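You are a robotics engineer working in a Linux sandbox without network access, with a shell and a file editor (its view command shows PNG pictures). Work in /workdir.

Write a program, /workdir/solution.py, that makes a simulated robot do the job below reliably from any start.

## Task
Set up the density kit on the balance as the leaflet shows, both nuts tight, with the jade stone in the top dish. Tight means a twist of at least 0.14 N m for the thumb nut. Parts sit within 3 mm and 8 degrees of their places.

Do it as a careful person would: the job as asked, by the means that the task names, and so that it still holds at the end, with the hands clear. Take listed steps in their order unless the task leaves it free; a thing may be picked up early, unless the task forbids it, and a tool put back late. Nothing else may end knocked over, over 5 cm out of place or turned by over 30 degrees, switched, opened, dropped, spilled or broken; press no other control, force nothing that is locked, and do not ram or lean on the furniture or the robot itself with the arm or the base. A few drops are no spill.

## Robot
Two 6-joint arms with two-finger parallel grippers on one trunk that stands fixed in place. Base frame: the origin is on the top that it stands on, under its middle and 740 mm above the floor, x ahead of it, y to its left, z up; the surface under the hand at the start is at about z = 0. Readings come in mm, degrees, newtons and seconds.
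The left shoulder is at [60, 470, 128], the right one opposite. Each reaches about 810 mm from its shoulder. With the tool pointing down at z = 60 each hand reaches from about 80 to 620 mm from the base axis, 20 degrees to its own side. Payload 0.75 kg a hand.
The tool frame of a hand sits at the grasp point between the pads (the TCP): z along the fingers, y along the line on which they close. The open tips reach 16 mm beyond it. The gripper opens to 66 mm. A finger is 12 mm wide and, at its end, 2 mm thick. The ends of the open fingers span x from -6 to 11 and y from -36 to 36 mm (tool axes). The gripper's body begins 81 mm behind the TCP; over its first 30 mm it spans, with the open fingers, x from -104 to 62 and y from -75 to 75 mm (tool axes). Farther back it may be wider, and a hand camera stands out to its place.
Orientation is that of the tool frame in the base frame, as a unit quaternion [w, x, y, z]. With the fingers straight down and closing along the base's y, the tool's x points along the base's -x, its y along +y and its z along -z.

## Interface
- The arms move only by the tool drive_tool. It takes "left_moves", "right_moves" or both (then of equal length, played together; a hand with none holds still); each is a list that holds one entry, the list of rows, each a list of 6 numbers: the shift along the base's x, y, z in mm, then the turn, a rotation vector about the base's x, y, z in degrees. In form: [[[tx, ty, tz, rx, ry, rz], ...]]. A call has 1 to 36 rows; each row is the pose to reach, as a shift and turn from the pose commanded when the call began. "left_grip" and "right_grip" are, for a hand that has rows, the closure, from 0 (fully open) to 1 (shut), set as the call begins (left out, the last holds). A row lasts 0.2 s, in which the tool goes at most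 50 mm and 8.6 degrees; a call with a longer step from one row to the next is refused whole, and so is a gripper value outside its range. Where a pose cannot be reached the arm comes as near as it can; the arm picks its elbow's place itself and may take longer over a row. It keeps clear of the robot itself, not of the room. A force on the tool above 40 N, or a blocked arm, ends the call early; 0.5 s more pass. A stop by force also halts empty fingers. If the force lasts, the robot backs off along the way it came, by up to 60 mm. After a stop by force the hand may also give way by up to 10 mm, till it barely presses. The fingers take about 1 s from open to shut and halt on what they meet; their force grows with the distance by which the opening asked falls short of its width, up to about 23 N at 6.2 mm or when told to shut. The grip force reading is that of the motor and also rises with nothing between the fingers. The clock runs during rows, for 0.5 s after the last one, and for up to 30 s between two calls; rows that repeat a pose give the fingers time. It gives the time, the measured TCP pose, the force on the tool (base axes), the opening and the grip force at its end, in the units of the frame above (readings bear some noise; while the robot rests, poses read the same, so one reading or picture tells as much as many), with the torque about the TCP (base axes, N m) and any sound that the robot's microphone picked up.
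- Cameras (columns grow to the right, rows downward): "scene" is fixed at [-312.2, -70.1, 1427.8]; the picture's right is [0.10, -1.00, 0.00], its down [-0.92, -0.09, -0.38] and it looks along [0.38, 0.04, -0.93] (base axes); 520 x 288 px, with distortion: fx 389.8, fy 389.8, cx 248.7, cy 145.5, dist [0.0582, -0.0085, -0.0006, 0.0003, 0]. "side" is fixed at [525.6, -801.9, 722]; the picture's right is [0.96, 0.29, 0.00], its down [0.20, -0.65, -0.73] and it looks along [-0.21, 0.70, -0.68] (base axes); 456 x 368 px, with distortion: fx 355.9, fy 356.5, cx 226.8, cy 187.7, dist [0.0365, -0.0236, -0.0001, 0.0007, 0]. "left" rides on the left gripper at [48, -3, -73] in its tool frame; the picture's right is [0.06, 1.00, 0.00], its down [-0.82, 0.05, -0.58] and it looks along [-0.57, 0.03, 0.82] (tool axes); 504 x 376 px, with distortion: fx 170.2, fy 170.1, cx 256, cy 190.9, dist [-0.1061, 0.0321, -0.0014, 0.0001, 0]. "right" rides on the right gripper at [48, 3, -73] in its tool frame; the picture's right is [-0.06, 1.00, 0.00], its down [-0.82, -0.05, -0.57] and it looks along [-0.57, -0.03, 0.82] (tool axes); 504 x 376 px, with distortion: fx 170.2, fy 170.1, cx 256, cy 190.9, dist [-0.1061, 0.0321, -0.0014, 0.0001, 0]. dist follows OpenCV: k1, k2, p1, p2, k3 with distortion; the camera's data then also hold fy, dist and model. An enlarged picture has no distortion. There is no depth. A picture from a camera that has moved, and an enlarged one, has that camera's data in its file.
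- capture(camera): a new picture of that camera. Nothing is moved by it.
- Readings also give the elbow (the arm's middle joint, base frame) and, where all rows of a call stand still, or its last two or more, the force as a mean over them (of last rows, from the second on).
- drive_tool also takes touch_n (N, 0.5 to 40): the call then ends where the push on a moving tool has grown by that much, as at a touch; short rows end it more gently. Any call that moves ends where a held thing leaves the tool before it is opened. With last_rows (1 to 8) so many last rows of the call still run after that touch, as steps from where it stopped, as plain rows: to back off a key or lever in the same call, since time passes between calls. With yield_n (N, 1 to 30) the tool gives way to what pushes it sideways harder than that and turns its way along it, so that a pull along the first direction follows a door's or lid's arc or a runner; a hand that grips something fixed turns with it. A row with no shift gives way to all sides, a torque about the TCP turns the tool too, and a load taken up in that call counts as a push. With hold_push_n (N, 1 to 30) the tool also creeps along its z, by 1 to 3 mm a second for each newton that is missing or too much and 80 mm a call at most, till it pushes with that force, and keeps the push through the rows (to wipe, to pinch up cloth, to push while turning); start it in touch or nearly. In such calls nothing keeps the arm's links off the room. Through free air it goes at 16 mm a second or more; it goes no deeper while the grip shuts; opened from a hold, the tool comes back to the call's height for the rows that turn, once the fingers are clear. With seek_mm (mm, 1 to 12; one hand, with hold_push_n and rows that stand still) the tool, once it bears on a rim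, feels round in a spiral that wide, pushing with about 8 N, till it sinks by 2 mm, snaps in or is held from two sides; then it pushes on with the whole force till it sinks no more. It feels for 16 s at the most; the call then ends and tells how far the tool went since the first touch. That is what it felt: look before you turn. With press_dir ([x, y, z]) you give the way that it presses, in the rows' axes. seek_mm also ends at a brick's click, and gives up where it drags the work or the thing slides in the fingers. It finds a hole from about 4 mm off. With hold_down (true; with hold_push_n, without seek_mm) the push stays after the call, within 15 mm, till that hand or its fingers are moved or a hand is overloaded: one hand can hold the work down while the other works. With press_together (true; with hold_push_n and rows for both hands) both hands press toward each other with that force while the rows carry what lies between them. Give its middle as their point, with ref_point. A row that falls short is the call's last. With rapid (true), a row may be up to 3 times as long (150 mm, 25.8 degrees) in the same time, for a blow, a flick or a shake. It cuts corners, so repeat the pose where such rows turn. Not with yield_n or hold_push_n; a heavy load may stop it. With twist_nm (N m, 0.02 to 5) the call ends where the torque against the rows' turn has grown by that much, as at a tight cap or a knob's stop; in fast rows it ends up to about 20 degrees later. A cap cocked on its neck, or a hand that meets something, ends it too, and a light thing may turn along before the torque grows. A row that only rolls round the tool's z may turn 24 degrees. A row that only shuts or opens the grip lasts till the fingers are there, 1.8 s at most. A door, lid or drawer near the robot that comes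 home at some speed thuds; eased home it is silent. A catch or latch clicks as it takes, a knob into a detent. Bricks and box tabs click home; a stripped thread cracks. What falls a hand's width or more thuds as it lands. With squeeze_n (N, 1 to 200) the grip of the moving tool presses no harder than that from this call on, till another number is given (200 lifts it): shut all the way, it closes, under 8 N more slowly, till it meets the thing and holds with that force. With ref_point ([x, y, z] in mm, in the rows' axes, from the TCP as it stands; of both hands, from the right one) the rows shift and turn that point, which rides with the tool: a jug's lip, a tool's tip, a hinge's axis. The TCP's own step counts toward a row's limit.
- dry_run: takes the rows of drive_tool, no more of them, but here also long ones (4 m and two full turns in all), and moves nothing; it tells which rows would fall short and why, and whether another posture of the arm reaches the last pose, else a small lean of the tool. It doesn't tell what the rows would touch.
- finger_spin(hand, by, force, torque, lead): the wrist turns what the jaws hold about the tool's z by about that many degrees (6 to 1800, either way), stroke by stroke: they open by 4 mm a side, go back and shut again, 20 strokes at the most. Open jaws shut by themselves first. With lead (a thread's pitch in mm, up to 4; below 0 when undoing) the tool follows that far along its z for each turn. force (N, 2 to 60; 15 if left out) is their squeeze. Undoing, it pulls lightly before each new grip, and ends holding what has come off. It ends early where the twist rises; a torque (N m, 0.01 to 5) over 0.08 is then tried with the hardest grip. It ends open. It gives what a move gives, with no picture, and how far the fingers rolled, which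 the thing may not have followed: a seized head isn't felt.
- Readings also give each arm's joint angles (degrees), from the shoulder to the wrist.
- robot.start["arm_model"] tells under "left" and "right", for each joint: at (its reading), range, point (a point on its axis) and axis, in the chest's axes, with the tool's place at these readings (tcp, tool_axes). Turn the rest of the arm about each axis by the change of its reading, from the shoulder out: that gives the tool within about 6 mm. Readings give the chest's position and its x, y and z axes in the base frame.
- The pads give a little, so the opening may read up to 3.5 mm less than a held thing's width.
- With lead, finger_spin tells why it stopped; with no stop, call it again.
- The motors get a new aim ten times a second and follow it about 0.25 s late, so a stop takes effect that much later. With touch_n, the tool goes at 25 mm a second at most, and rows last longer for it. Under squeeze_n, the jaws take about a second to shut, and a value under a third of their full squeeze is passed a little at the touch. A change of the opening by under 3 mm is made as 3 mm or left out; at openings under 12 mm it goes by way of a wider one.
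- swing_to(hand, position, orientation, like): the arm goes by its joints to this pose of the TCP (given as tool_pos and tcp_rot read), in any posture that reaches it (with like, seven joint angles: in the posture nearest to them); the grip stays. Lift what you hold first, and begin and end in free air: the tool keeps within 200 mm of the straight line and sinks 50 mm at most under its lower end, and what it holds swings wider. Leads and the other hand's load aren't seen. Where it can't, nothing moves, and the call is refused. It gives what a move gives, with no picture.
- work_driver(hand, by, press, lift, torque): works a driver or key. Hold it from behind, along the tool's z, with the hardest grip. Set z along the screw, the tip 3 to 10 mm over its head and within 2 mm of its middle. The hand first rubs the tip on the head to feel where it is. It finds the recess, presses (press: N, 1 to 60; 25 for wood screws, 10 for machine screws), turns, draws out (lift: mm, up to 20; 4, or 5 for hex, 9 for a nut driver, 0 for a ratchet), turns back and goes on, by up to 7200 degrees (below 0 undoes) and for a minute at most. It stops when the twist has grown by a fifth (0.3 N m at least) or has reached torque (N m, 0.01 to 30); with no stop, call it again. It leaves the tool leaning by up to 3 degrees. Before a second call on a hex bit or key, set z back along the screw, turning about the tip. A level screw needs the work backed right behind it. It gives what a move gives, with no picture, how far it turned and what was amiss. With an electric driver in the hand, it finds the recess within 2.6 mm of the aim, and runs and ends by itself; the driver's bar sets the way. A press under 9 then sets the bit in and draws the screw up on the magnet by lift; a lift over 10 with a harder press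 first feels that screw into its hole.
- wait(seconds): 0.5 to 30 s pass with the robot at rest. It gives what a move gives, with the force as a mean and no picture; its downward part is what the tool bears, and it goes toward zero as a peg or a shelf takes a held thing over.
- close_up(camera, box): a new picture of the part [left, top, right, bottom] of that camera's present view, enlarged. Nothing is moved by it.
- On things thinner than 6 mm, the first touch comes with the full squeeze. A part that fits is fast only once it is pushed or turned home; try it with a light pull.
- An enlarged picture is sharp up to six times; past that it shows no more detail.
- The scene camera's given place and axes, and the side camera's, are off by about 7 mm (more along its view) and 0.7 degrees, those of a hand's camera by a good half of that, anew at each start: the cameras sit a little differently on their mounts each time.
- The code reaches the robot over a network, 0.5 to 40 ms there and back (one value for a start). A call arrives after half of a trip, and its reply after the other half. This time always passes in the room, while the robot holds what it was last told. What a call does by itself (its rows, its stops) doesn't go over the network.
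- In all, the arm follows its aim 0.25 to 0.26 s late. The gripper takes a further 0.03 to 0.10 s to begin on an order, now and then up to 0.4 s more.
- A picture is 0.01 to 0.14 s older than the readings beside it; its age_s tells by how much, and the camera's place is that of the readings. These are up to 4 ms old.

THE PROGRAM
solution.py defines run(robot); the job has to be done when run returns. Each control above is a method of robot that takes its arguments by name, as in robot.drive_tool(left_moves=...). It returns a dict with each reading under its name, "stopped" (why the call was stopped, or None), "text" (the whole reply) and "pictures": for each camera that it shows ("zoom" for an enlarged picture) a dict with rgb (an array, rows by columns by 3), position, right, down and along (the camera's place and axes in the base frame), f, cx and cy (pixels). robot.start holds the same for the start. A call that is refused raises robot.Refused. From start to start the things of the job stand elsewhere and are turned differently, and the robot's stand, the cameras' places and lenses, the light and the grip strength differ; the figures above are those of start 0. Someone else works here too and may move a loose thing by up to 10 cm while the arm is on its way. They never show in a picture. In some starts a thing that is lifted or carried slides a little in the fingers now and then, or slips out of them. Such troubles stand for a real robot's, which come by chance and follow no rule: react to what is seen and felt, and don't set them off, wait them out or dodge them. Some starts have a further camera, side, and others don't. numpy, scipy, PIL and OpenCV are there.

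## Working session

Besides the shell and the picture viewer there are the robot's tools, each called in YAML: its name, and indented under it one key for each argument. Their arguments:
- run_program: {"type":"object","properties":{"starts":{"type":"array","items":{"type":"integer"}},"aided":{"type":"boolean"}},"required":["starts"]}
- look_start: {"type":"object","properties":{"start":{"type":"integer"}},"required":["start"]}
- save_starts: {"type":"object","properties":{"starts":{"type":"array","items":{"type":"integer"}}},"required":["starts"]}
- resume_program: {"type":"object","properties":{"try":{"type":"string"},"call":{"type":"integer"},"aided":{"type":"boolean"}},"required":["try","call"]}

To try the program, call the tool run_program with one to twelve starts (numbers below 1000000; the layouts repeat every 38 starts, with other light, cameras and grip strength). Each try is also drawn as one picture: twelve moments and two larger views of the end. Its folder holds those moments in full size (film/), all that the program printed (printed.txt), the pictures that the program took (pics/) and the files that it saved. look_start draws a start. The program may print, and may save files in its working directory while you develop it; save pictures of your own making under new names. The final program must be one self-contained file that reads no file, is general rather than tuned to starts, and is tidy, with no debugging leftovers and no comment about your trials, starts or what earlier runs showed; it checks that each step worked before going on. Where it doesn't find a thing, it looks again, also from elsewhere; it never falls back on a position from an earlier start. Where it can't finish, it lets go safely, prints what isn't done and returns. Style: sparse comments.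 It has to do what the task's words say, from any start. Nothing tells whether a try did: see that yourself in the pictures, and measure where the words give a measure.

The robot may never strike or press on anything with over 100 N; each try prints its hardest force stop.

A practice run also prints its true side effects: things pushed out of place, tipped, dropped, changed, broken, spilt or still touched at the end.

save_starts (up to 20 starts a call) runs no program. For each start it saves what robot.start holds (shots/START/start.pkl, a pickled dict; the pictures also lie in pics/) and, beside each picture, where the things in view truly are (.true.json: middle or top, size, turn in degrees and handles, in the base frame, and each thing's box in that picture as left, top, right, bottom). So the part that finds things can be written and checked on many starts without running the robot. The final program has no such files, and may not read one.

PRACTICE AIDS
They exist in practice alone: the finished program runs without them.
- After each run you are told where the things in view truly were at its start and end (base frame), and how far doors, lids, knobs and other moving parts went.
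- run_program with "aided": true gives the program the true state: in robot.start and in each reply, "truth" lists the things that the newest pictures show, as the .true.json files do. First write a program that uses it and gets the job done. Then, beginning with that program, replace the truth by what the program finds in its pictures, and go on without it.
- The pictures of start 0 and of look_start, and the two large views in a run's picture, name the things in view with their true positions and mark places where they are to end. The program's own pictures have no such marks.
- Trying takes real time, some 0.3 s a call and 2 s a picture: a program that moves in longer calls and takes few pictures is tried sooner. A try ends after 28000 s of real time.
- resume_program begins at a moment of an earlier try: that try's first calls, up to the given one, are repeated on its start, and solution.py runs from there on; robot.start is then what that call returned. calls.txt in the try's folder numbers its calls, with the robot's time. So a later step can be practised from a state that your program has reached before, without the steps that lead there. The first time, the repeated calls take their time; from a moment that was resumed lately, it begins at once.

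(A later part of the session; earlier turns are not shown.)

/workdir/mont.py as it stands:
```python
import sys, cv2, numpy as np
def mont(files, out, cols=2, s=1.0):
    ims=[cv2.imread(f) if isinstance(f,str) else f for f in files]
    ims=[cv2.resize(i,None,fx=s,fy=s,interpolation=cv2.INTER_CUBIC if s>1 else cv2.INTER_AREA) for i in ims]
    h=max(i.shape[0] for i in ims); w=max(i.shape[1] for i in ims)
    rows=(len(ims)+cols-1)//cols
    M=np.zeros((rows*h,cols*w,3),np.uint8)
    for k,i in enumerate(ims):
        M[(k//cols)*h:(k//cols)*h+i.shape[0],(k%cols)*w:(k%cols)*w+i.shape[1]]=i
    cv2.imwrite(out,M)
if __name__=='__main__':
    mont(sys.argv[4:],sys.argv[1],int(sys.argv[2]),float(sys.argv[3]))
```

View /workdir/tmp/a.png

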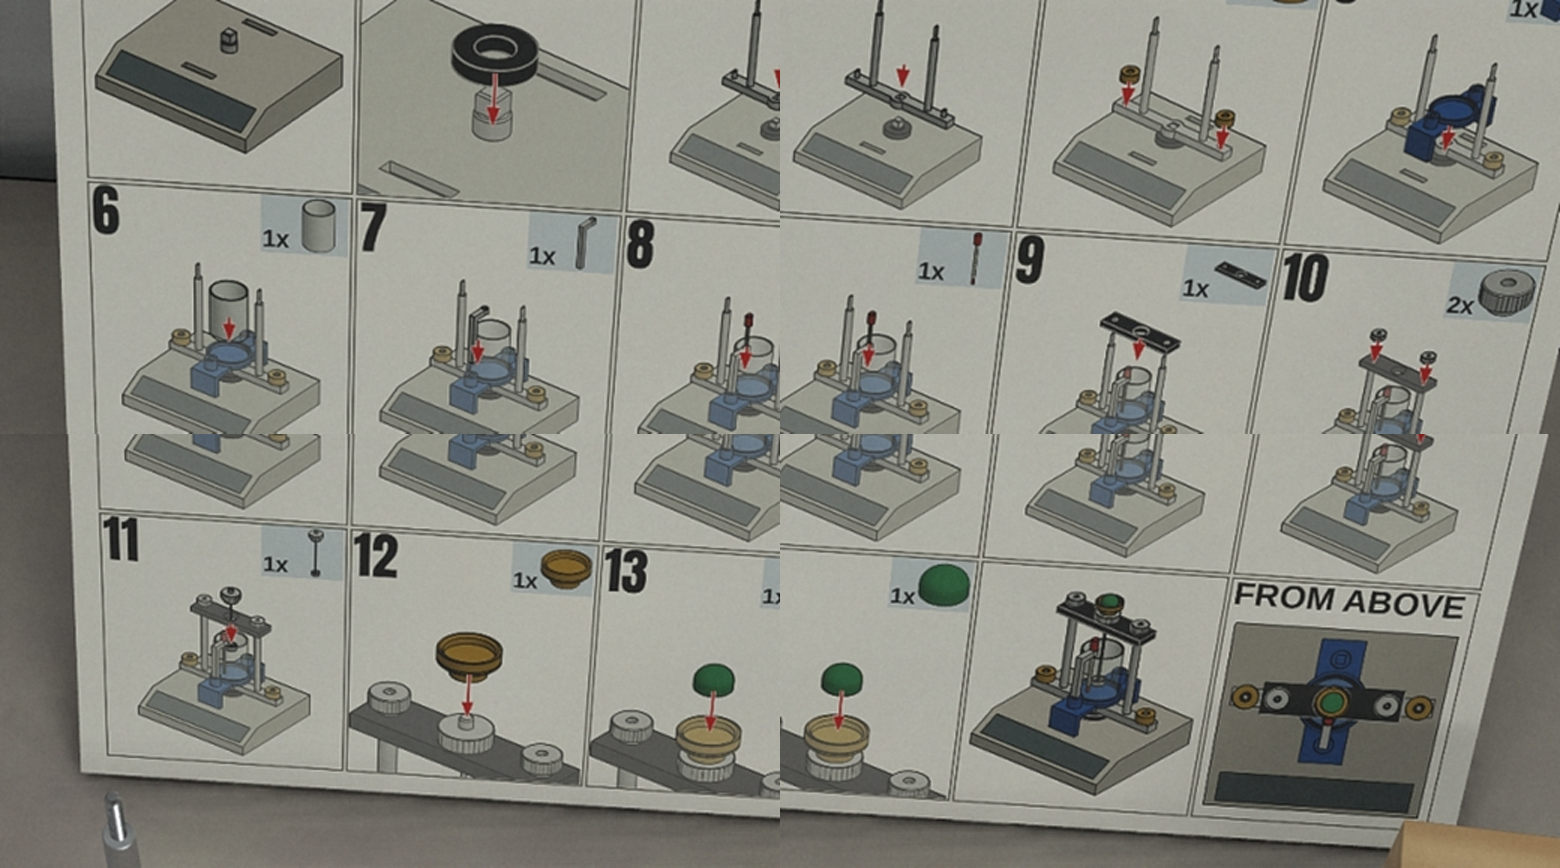

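View /workdir/tmp/b.png

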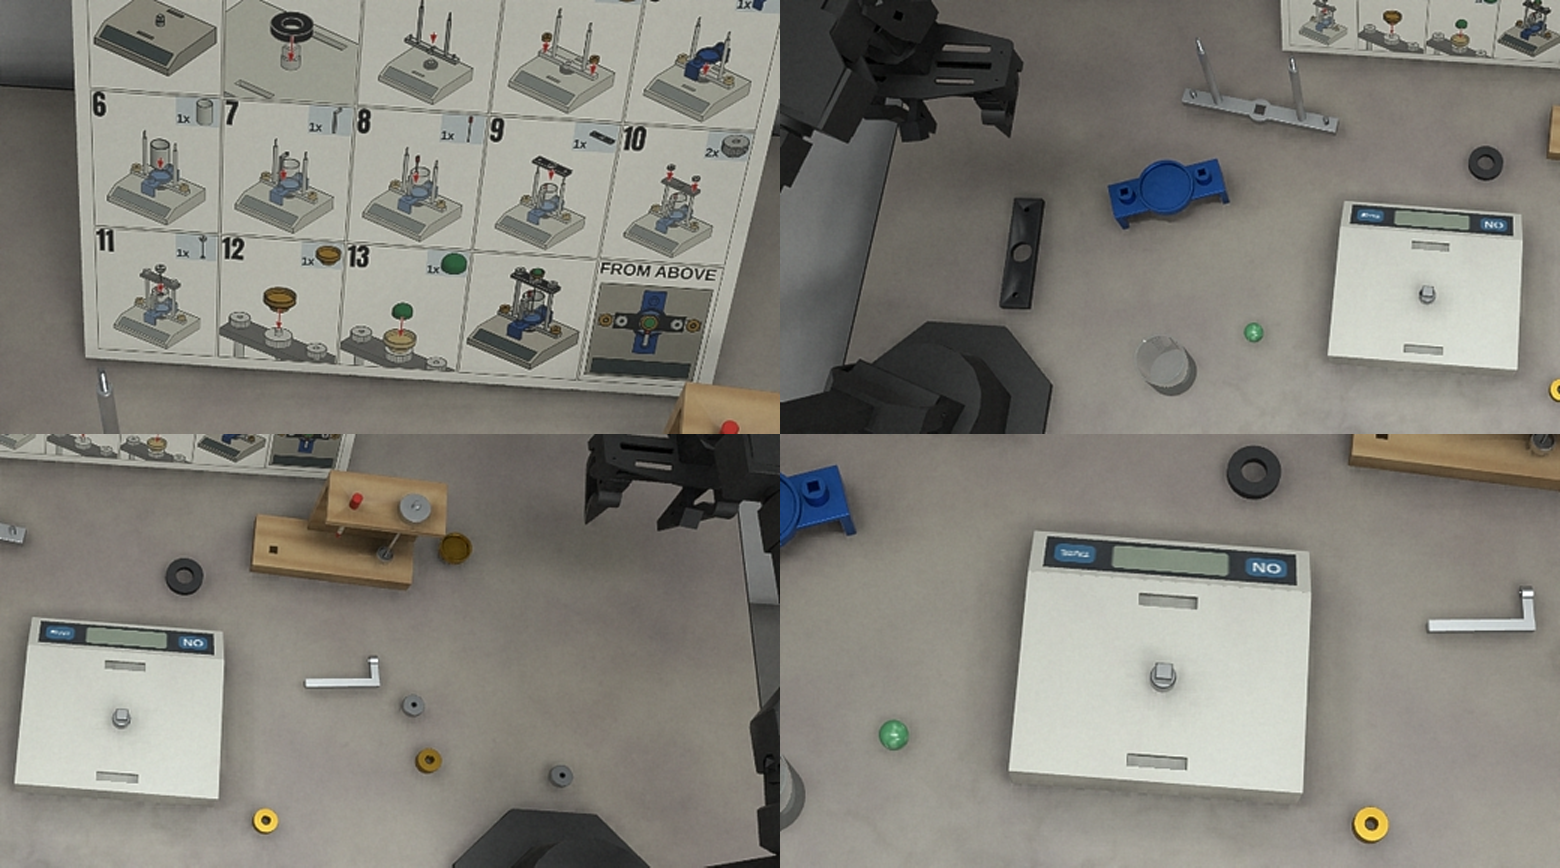

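```bash
cd /workdir; python3 - <<'EOF'
import json,pickle,cv2,glob,numpy as np
from mont import mont
ims=[]
for i in range(20):
    s=pickle.load(open(f'shots/{i}/start.pkl','rb'))
    ims.append(cv2.cvtColor(s['pictures']['scene']['rgb'],cv2.COLOR_RGB2BGR))
    p=s['pictures']['scene']
    T={}
    for f in glob.glob(f'shots/{i}/pics/*.true.json'):
        for t in json.load(open(f))['things']:
            T[(t['name'],tuple(t['centre']))]=t
    print(i,list(s['pictures']),p['rgb'].shape,p['position'],p['f'],s['pictures']['left']['rgb'].shape,s['pictures']['left']['f'],s['left_tool_pos'],s['right_tool_pos'],len(T))
    if i<4:
        for k in sorted(T): print('    ',k[0],T[k]['centre'],T[k]['size'],T[k]['yaw'],T[k]['tilt'],T[k]['foot_top_z'])
mont(ims[:12],'tmp/a.png',3,1.0); mont(ims[12:],'tmp/b.png',3,1.0)
EOF
```

```text
0 ['scene', 'right', 'left', 'side'] (288, 520, 3) [-312.2  -70.1 1427.8] 389.8 (376, 504, 3) 170.2 [305.9, 179.4, 252.3] [336.7, -107.8, 226.2] 16
     basket hanger [435.0, -362.0, 86.0] [30.0, 30.0, 119.0] -90.0 0 [26.0, 145.0]
     beaker bridge [202.0, 98.0, 28.0] [62.0, 124.0, 55.0] -74.0 0 [0.0, 55.0]
     counterweight [240.0, -228.0, 6.0] [24.0, 24.0, 12.0] 78.0 0 [0.0, 12.0]
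     counterweight [460.0, 54.0, 6.0] [24.0, 24.0, 12.0] 24.0 0 [0.0, 12.0]
     cross bar [378.0, 348.0, 5.0] [128.0, 32.0, 10.0] -73.0 0 [0.0, 10.0]
     density balance [303.0, -76.0, 32.0] [200.0, 184.0, 64.0] -91.0 0 [0.0, 64.0]
     dust collar [458.0, -443.0, 5.0] [40.0, 40.0, 9.0] -161.0 0 [0.0, 9.0]
     jade stone [487.0, 8.0, 7.0] [21.0, 21.0, 14.0] -113.0 0 [0.0, 14.0]
     parts holder [441.0, -310.0, 64.0] [170.0, 60.0, 128.0] -90.0 0 [0.0, 128.0]
     small beaker [141.0, -131.0, 35.0] [52.0, 52.0, 70.0] 71.0 0 [0.0, 70.0]
     thermometer [435.0, -305.0, 102.0] [10.0, 10.0, 84.0] -90.0 0 [60.0, 144.0]
     thermometer post [325.0, -274.0, 5.0] [11.0, 34.0, 78.0] 103.0 90 [-1.0, 11.0]
     thumb nut [282.0, -344.0, 7.0] [22.0, 22.0, 13.0] -141.0 0 [0.0, 13.0]
     thumb nut [472.0, -141.0, 7.0] [22.0, 22.0, 13.0] -135.0 0 [0.0, 13.0]
     weighing dish [133.0, -240.0, 9.0] [34.0, 34.0, 17.0] -168.0 0 [0.0, 17.0]
     weighing frame [388.0, 173.0, 76.0] [184.0, 28.0, 151.0] -85.0 0 [0.0, 151.0]
1 ['scene', 'right', 'left', 'side'] (288, 520, 3) [ -90.1   -3.8 1087.4] 324.4 (376, 504, 3) 170.2 [284.1, 390.3, 271.8] [396.1, -470.2, 204.6] 16
     basket hanger [422.0, -296.0, 86.0] [30.0, 30.0, 119.0] -93.0 0 [26.0, 145.0]
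     beaker bridge [324.0, 266.0, 28.0] [62.0, 124.0, 55.0] 19.0 0 [0.0, 55.0]
     counterweight [133.0, -179.0, 6.0] [24.0, 24.0, 12.0] 95.0 0 [0.0, 12.0]
     counterweight [206.0, -345.0, 6.0] [24.0, 24.0, 12.0] -108.0 0 [0.0, 12.0]
     cross bar [248.0, 425.0, 5.0] [128.0, 32.0, 10.0] -178.0 0 [0.0, 10.0]
     density balance [237.0, -29.0, 32.0] [200.0, 184.0, 64.0] 89.0 0 [0.0, 64.0]
     dust collar [394.0, -88.0, 5.0] [40.0, 40.0, 9.0] 26.0 0 [0.0, 9.0]
     jade stone [175.0, 158.0, 7.0] [21.0, 21.0, 14.0] 119.0 0 [0.0, 14.0]
     parts holder [431.0, -245.0, 64.0] [170.0, 60.0, 128.0] -93.0 0 [0.0, 128.0]
     small beaker [125.0, 241.0, 35.0] [52.0, 52.0, 70.0] 116.0 0 [0.0, 70.0]
     thermometer [425.0, -240.0, 102.0] [10.0, 10.0, 84.0] -93.0 0 [60.0, 144.0]
     thermometer post [298.0, -256.0, 5.0] [11.0, 34.0, 78.0] 5.0 90 [-1.0, 11.0]
     thumb nut [199.0, -479.0, 7.0] [22.0, 22.0, 13.0] -54.0 0 [0.0, 13.0]
     thumb nut [264.0, -330.0, 7.0] [22.0, 22.0, 13.0] -43.0 0 [0.0, 13.0]
     weighing dish [444.0, -377.0, 9.0] [34.0, 34.0, 17.0] 98.0 0 [0.0, 17.0]
     weighing frame [439.0, 178.0, 76.0] [184.0, 28.0, 151.0] -98.0 0 [0.0, 151.0]
2 ['scene', 'right', 'left', 'side'] (288, 520, 3) [ -39.7   83.  1106.7] 310.7 (376, 504, 3) 170.2 [310.9, 171.1, 261.9] [346.7, -72.6, 225.7] 16
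     basket hanger [347.0, -372.0, 86.0] [30.0, 30.0, 119.0] -100.0 0 [26.0, 145.0]
     beaker bridge [165.0, 333.0, 28.0] [62.0, 124.0, 55.0] 163.0 0 [0.0, 55.0]
     counterweight [143.0, -325.0, 6.0] [24.0, 24.0, 12.0] 123.0 0 [0.0, 12.0]
     counterweight [225.0, -359.0, 6.0] [24.0, 24.0, 12.0] -179.0 0 [0.0, 12.0]
     cross bar [239.0, 183.0, 5.0] [128.0, 32.0, 10.0] 98.0 0 [0.0, 10.0]
     density balance [301.0, -59.0, 32.0] [200.0, 184.0, 64.0] -84.0 0 [0.0, 64.0]
     dust collar [142.0, -6.0, 5.0] [40.0, 40.0, 9.0] -33.0 0 [0.0, 9.0]
     jade stone [254.0, 409.0, 7.0] [21.0, 21.0, 14.0] -93.0 0 [0.0, 14.0]
     leaflet [625.0, -22.0, 133.0] [420.0, 193.0, 265.0] -91.0 0 [0.0, 265.0]
     small beaker [117.0, 92.0, 35.0] [52.0, 52.0, 70.0] -175.0 0 [0.0, 70.0]
     thermometer [357.0, -316.0, 102.0] [10.0, 10.0, 84.0] -100.0 0 [60.0, 144.0]
     thermometer post [466.0, -65.0, 5.0] [11.0, 34.0, 78.0] 94.0 90 [-1.0, 11.0]
     thumb nut [433.0, -189.0, 7.0] [22.0, 22.0, 13.0] -75.0 0 [0.0, 13.0]
     thumb nut [521.0, -351.0, 7.0] [22.0, 22.0, 13.0] 59.0 0 [0.0, 13.0]
     weighing dish [188.0, -438.0, 9.0] [34.0, 34.0, 17.0] 176.0 0 [0.0, 17.0]
     weighing frame [376.0, 155.0, 76.0] [184.0, 28.0, 151.0] -65.0 0 [0.0, 151.0]
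3 ['scene', 'right', 'left', 'side'] (288, 520, 3) [  39.   102.1 1079.2] 332.2 (376, 504, 3) 170.2 [362.3, 283.6, 270.9] [350.0, -53.6, 225.8] 16
     basket hanger [410.0, -366.0, 86.0] [30.0, 30.0, 119.0] -86.0 0 [26.0, 145.0]
     beaker bridge [180.0, 247.0, 28.0] [62.0, 124.0, 55.0] 87.0 0 [0.0, 55.0]
     counterweight [229.0, 70.0, 6.0] [24.0, 24.0, 12.0] 33.0 0 [0.0, 12.0]
     counterweight [504.0, -313.0, 6.0] [24.0, 24.0, 12.0] 107.0 0 [0.0, 12.0]
     cross bar [261.0, 396.0, 5.0] [128.0, 32.0, 10.0] -171.0 0 [0.0, 10.0]
     density balance [344.0, -85.0, 32.0] [200.0, 184.0, 64.0] -2.0 0 [0.0, 64.0]
     dust collar [236.0, -316.0, 5.0] [40.0, 40.0, 9.0] 26.0 0 [0.0, 9.0]
     jade stone [249.0, 120.0, 7.0] [21.0, 21.0, 14.0] 162.0 0 [0.0, 14.0]
     leaflet [619.0, -50.0, 133.0] [420.0, 193.0, 265.0] -90.0 0 [0.0, 265.0]
     small beaker [403.0, 188.0, 35.0] [52.0, 52.0, 70.0] -163.0 0 [0.0, 70.0]
     thermometer [406.0, -309.0, 102.0] [10.0, 10.0, 84.0] -86.0 0 [60.0, 144.0]
     thermometer post [138.0, 30.0, 5.0] [11.0, 34.0, 78.0] 35.0 90 [-1.0, 11.0]
     thumb nut [111.0, -194.0, 7.0] [22.0, 22.0, 13.0] -126.0 0 [0.0, 13.0]
     thumb nut [212.0, -187.0, 7.0] [22.0, 22.0, 13.0] -179.0 0 [0.0, 13.0]
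     weighing dish [336.0, -424.0, 9.0] [34.0, 34.0, 17.0] -60.0 0 [0.0, 17.0]
     weighing frame [334.0, 157.0, 76.0] [184.0, 28.0, 151.0] -88.0 0 [0.0, 151.0]
4 ['scene', 'right', 'left', 'side'] (288, 520, 3) [ 345.   -31.6 1504.6] 389.8 (376, 504, 3) 170.2 [369.2, 376.0, 264.8] [290.2, -0.0, 225.7] 16
5 ['scene', 'right', 'left', 'side'] (288, 520, 3) [  -7.9  -34.5 1167.2] 334.0 (376, 504, 3) 170.2 [269.3, 230.6, 312.7] [387.6, -629.0, 214.8] 16
6 ['scene', 'right', 'left', 'side'] (288, 520, 3) [  51.6    9.  1416.5] 384.2 (376, 504, 3) 170.2 [287.1, 207.9, 290.2] [343.3, -88.2, 248.5] 16
7 ['scene', 'right', 'left', 'side'] (288, 520, 3) [ 622.1 -106.  1064.4] 359.9 (376, 504, 3) 170.2 [355.9, 220.4, 227.7] [351.0, -49.8, 226.0] 16
8 ['scene', 'right', 'left', 'side'] (288, 520, 3) [  60.3  -34.2 1124.3] 371.0 (376, 504, 3) 170.2 [317.1, 158.4, 251.0] [342.1, -91.6, 226.0] 16
9 ['scene', 'right', 'left', 'side'] (288, 520, 3) [ -36.2   75.6 1093.6] 294.7 (376, 504, 3) 170.2 [380.4, 373.9, 264.4] [395.9, -470.2, 204.5] 16
10 ['scene', 'right', 'left', 'side'] (288, 520, 3) [ -89.   173.1 1020.7] 360.7 (376, 504, 3) 170.2 [361.4, 277.1, 228.7] [348.0, -66.6, 226.1] 16
11 ['scene', 'right', 'left', 'side'] (288, 520, 3) [  32.7 -222.  1108.2] 363.8 (376, 504, 3) 170.2 [298.3, 406.3, 259.6] [396.0, -470.2, 204.6] 16
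12 ['scene', 'right', 'left', 'side'] (288, 520, 3) [  42.7   56.2 1030.8] 276.9 (376, 504, 3) 170.2 [372.6, 267.3, 227.6] [346.6, -75.0, 252.4] 16
13 ['scene', 'right', 'left', 'side'] (288, 520, 3) [-229.8  -12.8 1075.1] 314.8 (376, 504, 3) 170.2 [353.7, 223.7, 227.2] [348.5, -62.3, 246.4] 16
14 ['scene', 'right', 'left', 'side'] (288, 520, 3) [-154.2   -7.9 1099.9] 344.4 (376, 504, 3) 170.2 [292.7, 383.9, 260.0] [395.6, -470.3, 204.6] 16
15 ['scene', 'right', 'left', 'side'] (288, 520, 3) [  10.9  216.7 1064. ] 273.7 (376, 504, 3) 170.2 [293.0, 298.8, 339.4] [289.3, -20.9, 226.8] 16
16 ['scene', 'right', 'left', 'side'] (288, 520, 3) [-222.3  -69.9 1096.4] 300.4 (376, 504, 3) 170.2 [332.4, 121.8, 228.1] [358.0, -217.1, 228.8] 16
17 ['scene', 'right', 'left', 'side'] (288, 520, 3) [ -54.9  180.3 1083.1] 292.8 (376, 504, 3) 170.2 [406.9, 432.4, 249.4] [395.5, -469.5, 204.5] 16
18 ['scene', 'right', 'left', 'side'] (288, 520, 3) [  52.9   39.1 1129.8] 330.5 (376, 504, 3) 170.2 [334.2, 253.2, 283.8] [350.2, -53.7, 224.8] 16
19 ['scene', 'right', 'left', 'side'] (288, 520, 3) [  73.6 -212.3 1093.4] 275.9 (376, 504, 3) 170.2 [353.2, 225.0, 227.0] [345.8, -78.9, 226.2] 16
```

View /workdir/tmp/a.png

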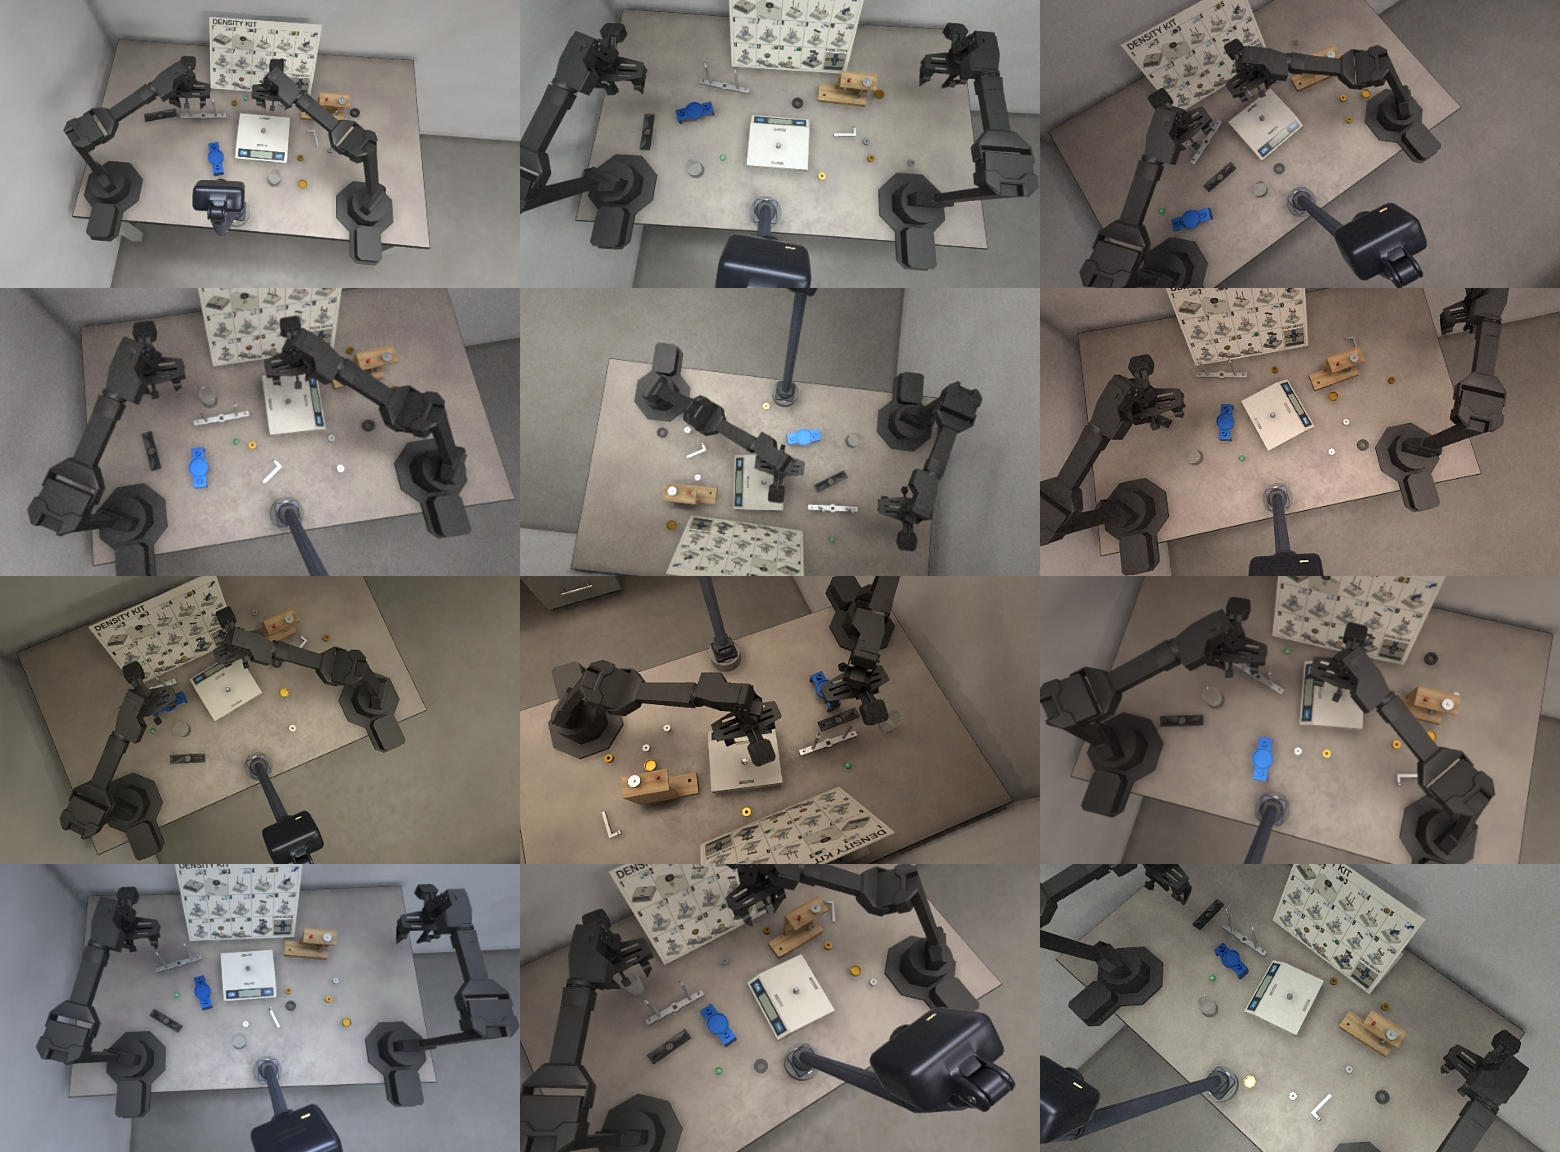

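View /workdir/tmp/b.png

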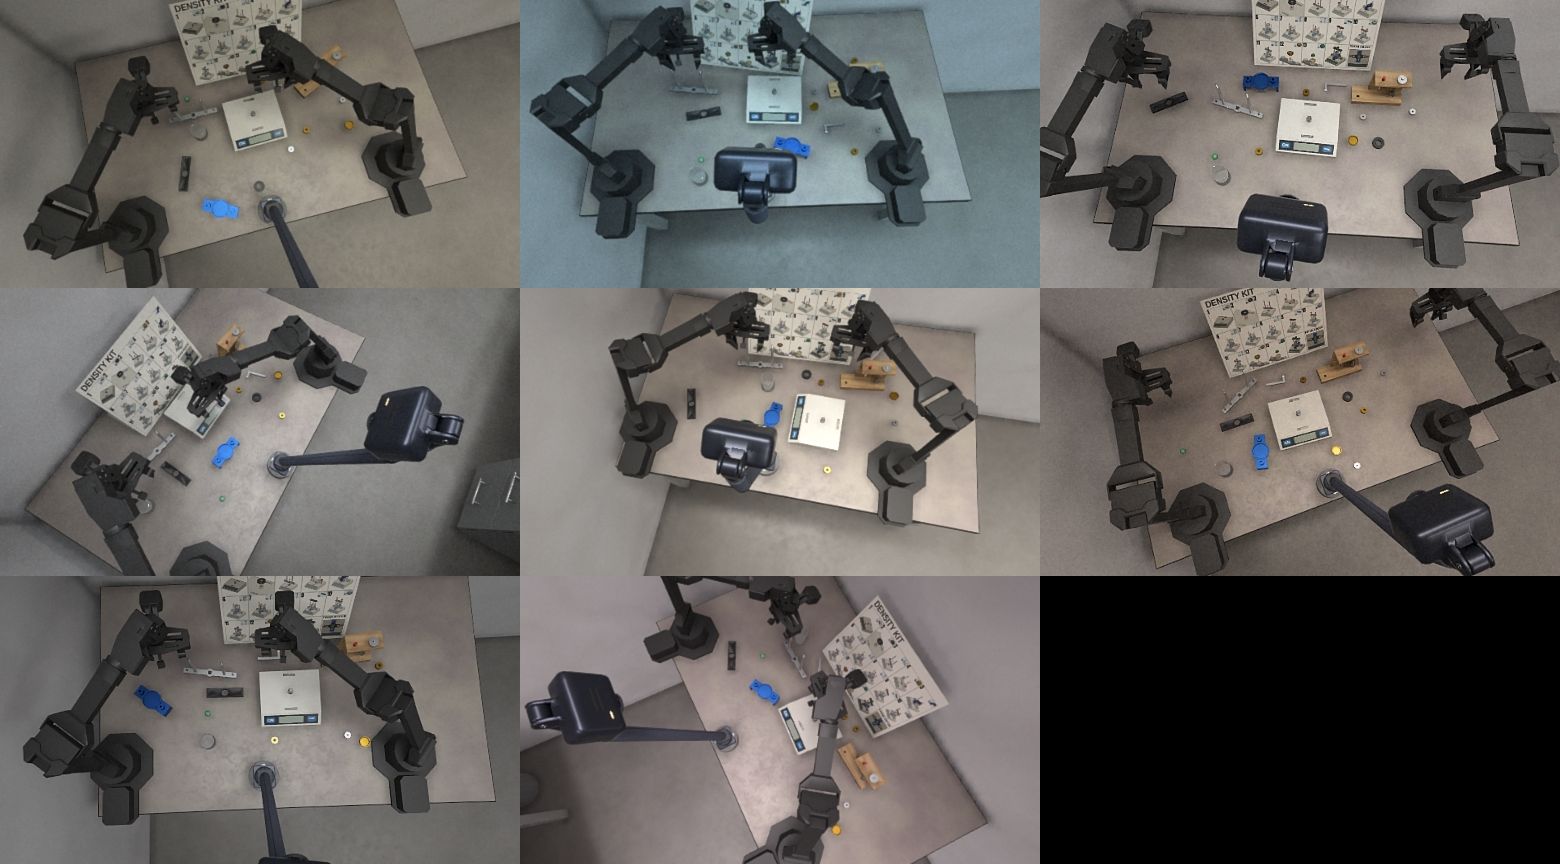

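```bash
cd /workdir; cat > truth.py <<'EOF'
import json,glob
def truth(i):
    T={}
    for f in glob.glob(f'/workdir/shots/{i}/pics/*.true.json'):
        for t in json.load(open(f))['things']:
            T[(t['name'],tuple(t['centre']))]=t
    return list(T.values())
EOF
python3 - <<'EOF'
from truth import truth
import collections, numpy as np
D=collections.defaultdict(list)
for i in range(20):
    for t in truth(i): D[t['name']].append((i,t))
for n,L in D.items():
    print(n, set(tuple(t['size']) for i,t in L), set(t['tilt'] for i,t in L), set(tuple(t['foot_top_z']) for i,t in L), set(k for i,t in L for k in t))
    print('   ',' '.join(f"{i}:({t['centre'][0]:.0f},{t['centre'][1]:.0f},{t['yaw']:.0f})" for i,t in L))
EOF
```

```text
density balance {(200.0, 184.0, 64.0)} {0} {(0.0, 64.0)} {'name', 'size', 'centre', 'foot_top_z', 'tilt', 'yaw', 'box'}
    0:(303,-76,-91) 1:(237,-29,89) 2:(301,-59,-84) 3:(344,-85,-2) 4:(349,-59,6) 5:(284,-59,17) 6:(315,-7,98) 7:(342,-63,-105) 8:(372,-85,-170) 9:(359,54,-88) 10:(181,-73,176) 11:(330,40,-166) 12:(327,-23,-89) 13:(332,-58,-93) 14:(281,-54,-93) 15:(403,-45,-93) 16:(186,-160,178) 17:(258,22,-94) 18:(255,-100,-90) 19:(324,-86,-94)
dust collar {(40.0, 40.0, 9.0)} {0} {(0.0, 9.0)} {'name', 'size', 'centre', 'foot_top_z', 'tilt', 'yaw', 'box'}
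    0:(458,-443,-161) 1:(394,-88,26) 2:(142,-6,-33) 3:(236,-316,26) 4:(206,-449,169) 5:(119,-329,25) 6:(324,-217,148) 7:(153,10,-88) 8:(567,-354,168) 9:(239,-104,82) 10:(53,103,149) 11:(287,-384,96) 12:(89,22,94) 13:(150,0,-67) 14:(245,-292,-75) 15:(220,-208,-145) 16:(388,-96,133) 17:(291,-191,147) 18:(405,-164,-166) 19:(272,-280,5)
weighing frame {(184.0, 28.0, 151.0)} {0} {(0.0, 151.0)} {'name', 'size', 'centre', 'foot_top_z', 'tilt', 'yaw', 'box'}
    0:(388,173,-85) 1:(439,178,-98) 2:(376,155,-65) 3:(334,157,-88) 4:(411,228,-85) 5:(474,112,-102) 6:(410,245,-90) 7:(393,187,-92) 8:(373,149,-108) 9:(425,323,-74) 10:(332,231,-90) 11:(401,281,-86) 12:(410,195,-90) 13:(394,245,-97) 14:(348,192,-106) 15:(446,187,-101) 16:(398,98,-84) 17:(438,204,-61) 18:(360,169,-98) 19:(399,185,-90)
counterweight {(24.0, 24.0, 12.0)} {0} {(0.0, 12.0)} {'name', 'size', 'centre', 'foot_top_z', 'tilt', 'yaw', 'box'}
    0:(460,54,24) 0:(240,-228,78) 1:(133,-179,95) 1:(206,-345,-108) 2:(143,-325,123) 2:(225,-359,-179) 3:(229,70,33) 3:(504,-313,107) 4:(56,-66,150) 4:(112,-226,69) 5:(455,-81,-131) 5:(328,-487,-120) 6:(334,-422,168) 6:(76,-170,159) 7:(490,-113,27) 7:(193,-432,-108) 8:(276,-306,34) 8:(196,-112,115) 9:(257,-249,-28) 9:(297,-99,174) 10:(268,-271,67) 10:(414,-135,-46) 11:(482,-43,-45) 11:(520,-224,125) 12:(482,-92,-120) 12:(247,-202,-130) 13:(124,-334,-121) 13:(502,-383,-140) 14:(195,106,-128) 14:(423,-43,-57) 15:(89,-187,-111) 15:(303,-201,3) 16:(12,-225,33) 16:(361,-159,-164) 17:(216,-228,-115) 17:(416,-53,-148) 18:(117,-43,-16) 18:(360,-414,-88) 19:(468,-124,130) 19:(484,-188,-172)
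beaker bridge {(62.0, 124.0, 55.0)} {0} {(0.0, 55.0)} {'name', 'size', 'centre', 'foot_top_z', 'tilt', 'yaw', 'box'}
    0:(202,98,-74) 1:(324,266,19) 2:(165,333,163) 3:(180,247,87) 4:(161,89,15) 5:(292,124,-104) 6:(339,207,-179) 7:(239,246,94) 8:(131,65,-83) 9:(298,227,-76) 10:(215,149,-84) 11:(311,254,174) 12:(48,172,152) 13:(142,-111,-19) 14:(441,116,-179) 15:(207,61,-7) 16:(169,8,-102) 17:(193,198,76) 18:(266,361,-39) 19:(221,104,-152)
small beaker {(52.0, 52.0, 70.0)} {0} {(0.0, 70.0)} {'name', 'size', 'centre', 'foot_top_z', 'tilt', 'yaw', 'box'}
    0:(141,-131,71) 1:(125,241,116) 2:(117,92,-175) 3:(403,188,-163) 4:(150,278,-79) 5:(196,252,-156) 6:(231,198,-30) 7:(407,379,3) 8:(268,255,170) 9:(107,98,86) 10:(447,302,151) 11:(147,196,-165) 12:(333,185,-113) 13:(48,209,26) 14:(100,217,-168) 15:(356,377,-152) 16:(311,50,-124) 17:(177,340,86) 18:(121,183,-137) 19:(463,258,91)
thermometer post {(11.0, 34.0, 78.0)} {90} {(-1.0, 11.0), (0.0, 34.0)} {'name', 'size', 'centre', 'foot_top_z', 'tilt', 'yaw', 'box'}
    0:(325,-274,103) 1:(298,-256,5) 2:(466,-65,94) 3:(138,30,35) 4:(258,-315,-150) 5:(485,-380,91) 6:(351,-312,26) 7:(374,-467,93) 8:(184,-368,-165) 9:(193,-38,112) 10:(369,-343,59) 11:(151,-274,-96) 12:(478,-153,-98) 13:(218,-276,-177) 14:(446,-148,178) 15:(270,-289,103) 16:(521,-361,55) 17:(453,53,-9) 18:(417,-37,-1) 19:(490,104,-32)
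thermometer {(10.0, 10.0, 84.0)} {0} {(60.0, 144.0)} {'name', 'size', 'centre', 'foot_top_z', 'tilt', 'yaw', 'box'}
    0:(435,-305,-90) 1:(425,-240,-93) 2:(357,-316,-100) 3:(406,-309,-86) 4:(414,-290,-90) 5:(382,-281,-82) 6:(417,-238,-88) 7:(339,-291,-102) 8:(391,-326,-90) 9:(457,-173,-98) 10:(337,-193,-88) 11:(403,-229,-84) 12:(424,-292,-66) 13:(372,-348,-85) 14:(413,-283,-91) 15:(410,-303,-96) 16:(380,-312,-84) 17:(400,-196,-91) 18:(395,-295,-85) 19:(401,-307,-88)
cross bar {(128.0, 32.0, 10.0)} {0} {(0.0, 10.0)} {'name', 'size', 'centre', 'foot_top_z', 'tilt', 'yaw', 'box'}
    0:(378,348,-73) 1:(248,425,-178) 2:(239,183,98) 3:(261,396,-171) 4:(313,212,123) 5:(368,373,-126) 6:(128,225,-111) 7:(335,250,-90) 8:(182,336,107) 9:(199,369,57) 10:(237,299,-84) 11:(392,443,-177) 12:(202,273,162) 13:(296,206,100) 14:(360,434,-62) 15:(335,225,174) 16:(182,334,-165) 17:(338,247,-90) 18:(288,120,-91) 19:(169,316,-117)
basket hanger {(30.0, 30.0, 119.0)} {0} {(26.0, 145.0)} {'name', 'size', 'centre', 'foot_top_z', 'tilt', 'yaw', 'box'}
    0:(435,-362,-90) 1:(422,-296,-93) 2:(347,-372,-100) 3:(410,-366,-86) 4:(414,-347,-90) 5:(391,-338,-82) 6:(419,-295,-88) 7:(327,-347,-102) 8:(391,-383,-90) 9:(449,-229,-98) 10:(339,-250,-88) 11:(409,-286,-84) 12:(448,-344,-66) 13:(377,-405,-85) 14:(412,-340,-91) 15:(404,-359,-96) 16:(386,-369,-84) 17:(399,-253,-91) 18:(400,-352,-85) 19:(404,-364,-88)
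weighing dish {(34.0, 34.0, 17.0)} {0} {(0.0, 17.0)} {'name', 'size', 'centre', 'foot_top_z', 'tilt', 'yaw', 'box'}
    0:(133,-240,-168) 1:(444,-377,98) 2:(188,-438,176) 3:(336,-424,-60) 4:(543,-359,66) 5:(311,-266,92) 6:(208,-196,-13) 7:(261,-325,177) 8:(324,-397,-171) 9:(165,-305,73) 10:(152,-293,-155) 11:(62,-58,0) 12:(224,-360,-85) 13:(306,-206,143) 14:(247,-207,-157) 15:(190,-340,-15) 16:(346,-442,-119) 17:(105,-67,-69) 18:(100,-343,-5) 19:(228,-483,-14)
jade stone {(21.0, 21.0, 14.0)} {0} {(0.0, 14.0)} {'name', 'size', 'centre', 'foot_top_z', 'tilt', 'yaw', 'box'}
    0:(487,8,-113) 1:(175,158,119) 2:(254,409,-93) 3:(249,120,162) 4:(525,237,132) 5:(160,96,-47) 6:(272,304,15) 7:(477,212,97) 8:(479,84,-41) 9:(299,331,45) 10:(102,212,29) 11:(230,266,4) 12:(481,206,-47) 13:(116,209,136) 14:(171,251,-8) 15:(130,217,-177) 16:(146,116,-53) 17:(299,468,161) 18:(218,182,-129) 19:(286,259,-144)
thumb nut {(22.0, 22.0, 13.0)} {0} {(0.0, 13.0)} {'name', 'size', 'centre', 'foot_top_z', 'tilt', 'yaw', 'box'}
    0:(282,-344,-141) 0:(472,-141,-135) 1:(199,-479,-54) 1:(264,-330,-43) 2:(521,-351,59) 2:(433,-189,-75) 3:(212,-187,-179) 3:(111,-194,-126) 4:(359,-289,-26) 4:(185,-354,57) 5:(117,-215,172) 5:(210,-289,49) 6:(528,-218,-1) 6:(172,-368,12) 7:(167,-248,109) 7:(204,-323,-66) 8:(181,-28,-112) 8:(467,-446,117) 9:(173,71,52) 9:(330,-282,65) 10:(387,34,-22) 10:(94,-319,92) 11:(285,-260,-147) 11:(115,-182,180) 12:(191,-126,41) 12:(325,-367,-124) 13:(204,-432,46) 13:(370,-214,109) 14:(363,-411,-145) 14:(336,-242,-16) 15:(285,-432,34) 15:(490,-279,-40) 16:(463,-417,-11) 16:(237,-454,153) 17:(331,-361,-154) 17:(28,-116,-22) 18:(195,-409,-140) 18:(124,-289,119) 19:(185,-317,20) 19:(305,-423,50)
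parts holder {(170.0, 60.0, 128.0)} {0} {(0.0, 128.0)} {'name', 'size', 'centre', 'foot_top_z', 'tilt', 'yaw', 'box'}
    0:(441,-310,-90) 1:(431,-245,-93) 5:(389,-285,-82) 6:(423,-243,-88) 9:(463,-179,-98) 10:(343,-198,-88) 11:(410,-233,-84) 14:(419,-288,-91) 16:(387,-316,-84) 17:(405,-201,-91)
leaflet {(420.0, 193.0, 265.0)} {0} {(0.0, 265.0)} {'name', 'size', 'centre', 'foot_top_z', 'tilt', 'yaw', 'box'}
    2:(625,-22,-91) 3:(619,-50,-90) 4:(600,-86,-91) 7:(619,-50,-90) 8:(617,-65,-89) 12:(621,-52,-90) 13:(577,18,-100) 15:(619,-50,-90) 18:(560,-93,-89) 19:(622,-40,-90)
```

```bash
cd /workdir
cat > solution.py <<'EOF'
import numpy as np, cv2
from scipy.spatial.transform import Rotation as Ro
def Rq(q): return Ro.from_quat([q[1],q[2],q[3],q[0]]).as_matrix()
DOWN=np.diag([-1.,1,-1])
def proj(p,X):
    d=np.array(X)-p['position']; z=d@p['along']
    return np.array([p['cx']+p['f']*(d@p['right'])/z,p['cy']+p['f']*(d@p['down'])/z])
def run(robot):
    S=robot.start
    cmd={h:(np.array(S[h+'_tool_pos']),Rq(S[h+'_tcp_rot'])) for h in('left','right')}
    def go(h,p,R,**k):
        p0,R0=cmd[h]; d=np.array(p)-p0; rv=Ro.from_matrix(R@R0.T).as_rotvec(degrees=True)
        n=int(max(2,np.ceil(np.linalg.norm(d)/30),np.ceil(np.linalg.norm(rv)/7)))
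        rows=[list(np.r_[d,rv]*(i+1)/n) for i in range(n)]
        r=robot.drive_tool(**{h+'_moves':[rows]},**k); cmd[h]=(np.array(p,float),R)
        e=np.array(r[h+'_tool_pos'])-p; er=Ro.from_matrix(Rq(r[h+'_tcp_rot'])@R.T).as_rotvec(degrees=True)
        print(h,np.round(p),'err',e.round(1),er.round(1),r[h+'_force'],r[h+'_joint angles'],r['stopped'],r['clock'],r[h+'_grip_width'])
        return r
    def zoom(cam,X,w):
        p=S['pictures'][cam]; u=proj(p,X); H,W=p['rgb'].shape[:2]; h=w*H/W
        return robot.close_up(camera=cam,box=[int(u[0]-w/2),int(u[1]-h/2),int(u[0]+w/2),int(u[1]+h/2)])
    for yaw in (0,90,-90):
        go('right',[300,-330,250],Ro.from_euler('z',yaw,degrees=True).as_matrix()@DOWN)
        zoom('side',[300,-330,330],160)
    go('right',[300,-330,300],Ro.from_euler('y',-80,degrees=True).as_matrix()@DOWN)
    zoom('scene',[220,-330,310],140); zoom('side',[220,-330,310],200)
    go('right',[300,-330,300],Ro.from_euler('y',-80,degrees=True).as_matrix()@Ro.from_euler('z',90,degrees=True).as_matrix()@DOWN)
    zoom('scene',[220,-330,310],140); zoom('side',[220,-330,310],200)
    go('right',[300,-330,250],DOWN)
    go('right',[237,-29,150],DOWN)
    robot.capture(camera='right')
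    r=go('right',[237,-29,150],DOWN,right_grip=0.5); print(r['text'])
    robot.capture(camera='right')
    r=go('right',[237,-29,150],DOWN,right_grip=1.0)
    robot.capture(camera='right')
    robot.close_up(camera='right',box=[196,145,316,235])
    for d in ([1,0,0],[2,0,0],[3,0,0],[5,0,0],[8,0,0],[5,0,0],[3,0,0],[0,0,0],[0,2,0],[0,4,0],[0,8,0],[0,0,0],[0,0,2],[0,0,4],[0,0,8],[0,0,0]):
        go('right',np.array([237,-29,150])+d,DOWN)
EOF
```

```text
(no output)
```

run_program:
  starts: [1]

```text
start 1: the program ran to its end; ended at 42 s after 36 calls; force stops 0; side effects: none; picture: runs/004_start1/film.png
truly, at the start (base frame, mm): density balance middle [237.0, -29.0, 32.0], turned 89.0 degrees; dust collar middle [394.0, -88.0, 5.0], turned 26.0 degrees; weighing frame middle [439.0, 178.0, 76.0], turned -98.0 degrees; counterweight middle [133.0, -179.0, 6.0], turned 95.0 degrees; counterweight middle [206.0, -345.0, 6.0], turned -108.0 degrees; beaker bridge middle [324.0, 266.0, 28.0], turned 19.0 degrees; small beaker middle [125.0, 241.0, 35.0], turned 116.0 degrees; thermometer post middle [298.0, -256.0, 5.0], turned 5.0 degrees; thermometer middle [425.0, -240.0, 102.0], turned -93.0 degrees; cross bar middle [248.0, 425.0, 5.0], turned -178.0 degrees; basket hanger middle [422.0, -296.0, 86.0], turned -93.0 degrees; weighing dish middle [444.0, -377.0, 9.0], turned 98.0 degrees; jade stone middle [175.0, 158.0, 7.0], turned 119.0 degrees; thumb nut middle [199.0, -479.0, 7.0], turned -54.0 degrees; thumb nut middle [264.0, -330.0, 7.0], turned -43.0 degrees; parts holder middle [431.0, -245.0, 64.0], turned -93.0 degrees
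truly, at the end (base frame, mm): density balance middle [237.0, -29.0, 32.0], turned 89.0 degrees; dust collar middle [394.0, -88.0, 5.0], turned 26.0 degrees; weighing frame middle [439.0, 178.0, 76.0], turned -98.0 degrees; counterweight middle [133.0, -179.0, 6.0], turned 95.0 degrees; counterweight middle [206.0, -345.0, 6.0], turned -108.0 degrees; beaker bridge middle [324.0, 266.0, 28.0], turned 19.0 degrees; small beaker middle [125.0, 241.0, 35.0], turned 116.0 degrees; thermometer post middle [298.0, -256.0, 5.0], turned 5.0 degrees; cross bar middle [248.0, 425.0, 5.0], turned -178.0 degrees; basket hanger middle [422.0, -296.0, 86.0], turned -93.0 degrees; weighing dish middle [444.0, -377.0, 9.0], turned 98.0 degrees; jade stone middle [175.0, 158.0, 7.0], turned 119.0 degrees; thumb nut middle [199.0, -479.0, 7.0], turned -54.0 degrees; thumb nut middle [264.0, -330.0, 7.0], turned -43.0 degrees; parts holder middle [431.0, -245.0, 64.0], turned -93.0 degrees; leaflet middle [619.0, -50.0, 133.0], turned -90.0 degrees
ngles: [68.3, 24.2, 0.0, 71.1, -0.7, 85.2, 68.3]
right_elbow: [125.9, -304.8, 376.9]
right joints allow a turn about the tool's z of: [100.0, -240.0]
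chest position: [0.1, 0.2, 127.9]
chest axes: [[1.0, 0.0, 0.0], [0.0, 1.0, 0.0], [0.0, 0.0, 1.0]]
right [237 -29 150] err [ 0.7 -1.2 -0.3] [-0.8 -0.7  0.1] [-1.5, -6.5, -1.3] [68.4, 24.3, 0.0, 71.0, -0.9, 85.2, 68.3] None 27.2 0.0
right [238 -29 150] err [-0.2 -1.  -0.3] [-0.8 -0.7  0.1] [-2.9, -7.1, -2.4] [68.4, 24.3, 0.0, 70.9, -0.9, 85.3, 68.3] None 28.2 0.0
right [239 -29 150] err [-1.2 -0.9 -0.3] [-0.8 -0.7  0.1] [-1.7, -5.9, -1.9] [68.4, 24.3, 0.0, 70.9, -0.9, 85.3, 68.3] None 29.1 0.0
right [240 -29 150] err [-1.5 -0.9 -0.1] [-0.8 -0.7  0.1] [-2.7, -8.2, -2.3] [68.3, 24.4, 0.0, 70.8, -0.9, 85.3, 68.3] None 30.1 0.0
right [242 -29 150] err [-1.7 -0.8 -0.1] [-0.8 -0.7  0. ] [-3.5, -7.5, -1.7] [68.1, 24.5, 0.0, 70.6, -0.9, 85.4, 68.1] None 31.0 0.0
right [245 -29 150] err [-1.5 -0.9 -0.9] [-0.9 -0.6  0. ] [-3.8, -8.1, -1.9] [67.7, 24.8, 0.0, 70.3, -0.9, 85.5, 67.8] None 31.9 0.0
right [242 -29 150] err [ 1.2 -0.8 -1. ] [-0.9 -0.6  0. ] [-0.2, -1.7, 0.0] [67.8, 24.8, 0.0, 70.3, -0.9, 85.5, 67.8] None 32.9 0.0
right [240 -29 150] err [ 1.4 -0.2 -1.2] [-0.9 -0.6  0.1] [1.3, 0.5, 0.7] [68.0, 24.8, 0.0, 70.3, -0.9, 85.5, 67.9] None 33.8 0.0
right [237 -29 150] err [ 1.2 -0.5 -3.2] [-1.1 -0.5  0.1] [1.9, 3.4, 2.8] [68.4, 24.8, 0.0, 70.7, -0.9, 85.5, 68.3] None 34.7 0.0
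right [237 -27 150] err [ 0.6 -2.1 -3.3] [-1.3 -0.6  0.1] [-2.9, -7.2, -2.0] [68.4, 24.8, 0.0, 70.7, -0.9, 85.5, 68.4] None 35.7 0.0
right [237 -25 150] err [ 0.5 -2.4 -0.9] [-0.9 -0.6  0.1] [-2.7, -7.2, -2.1] [68.5, 24.8, 0.0, 70.2, -0.9, 85.5, 68.4] None 36.6 0.0
right [237 -21 150] err [ 0.3 -2.3 -1.2] [-0.9 -0.7  0.1] [-2.3, -8.3, -2.4] [68.7, 25.7, 0.0, 68.9, -0.9, 86.0, 68.6] None 37.5 0.0
right [237 -29 150] err [-0.9  0.7 -9.8] [-2.1 -0.2  0. ] [2.5, 7.3, 1.8] [68.7, 25.7, 0.0, 70.6, -0.9, 85.5, 68.7] None 38.4 0.0
right [237 -29 152] err [ -0.8   0.5 -11.9] [-2.1 -0.2  0. ] [1.5, 4.2, 0.2] [68.6, 25.7, 0.0, 70.7, -0.9, 85.5, 68.6] None 39.4 0.0
right [237 -29 154] err [ -1.1  -0.1 -13.9] [-2.2 -0.1  0. ] [0.5, 1.2, -2.3] [68.6, 25.6, 0.0, 70.7, -0.9, 85.7, 68.6] None 40.3 0.0
right [237 -29 158] err [ -1.1  -0.3 -14.2] [-2.3 -0.1  0. ] [-2.1, -1.5, -3.7] [68.6, 25.6, 0.0, 70.0, -0.9, 86.6, 68.6] None 41.2 0.0
right [237 -29 150] err [-0.5  0.6 -8.7] [-2.1 -0.2  0. ] [3.1, 6.1, 1.5] [68.6, 25.6, 0.0, 70.5, -0.9, 85.7, 68.6] None 42.2 0.0
```

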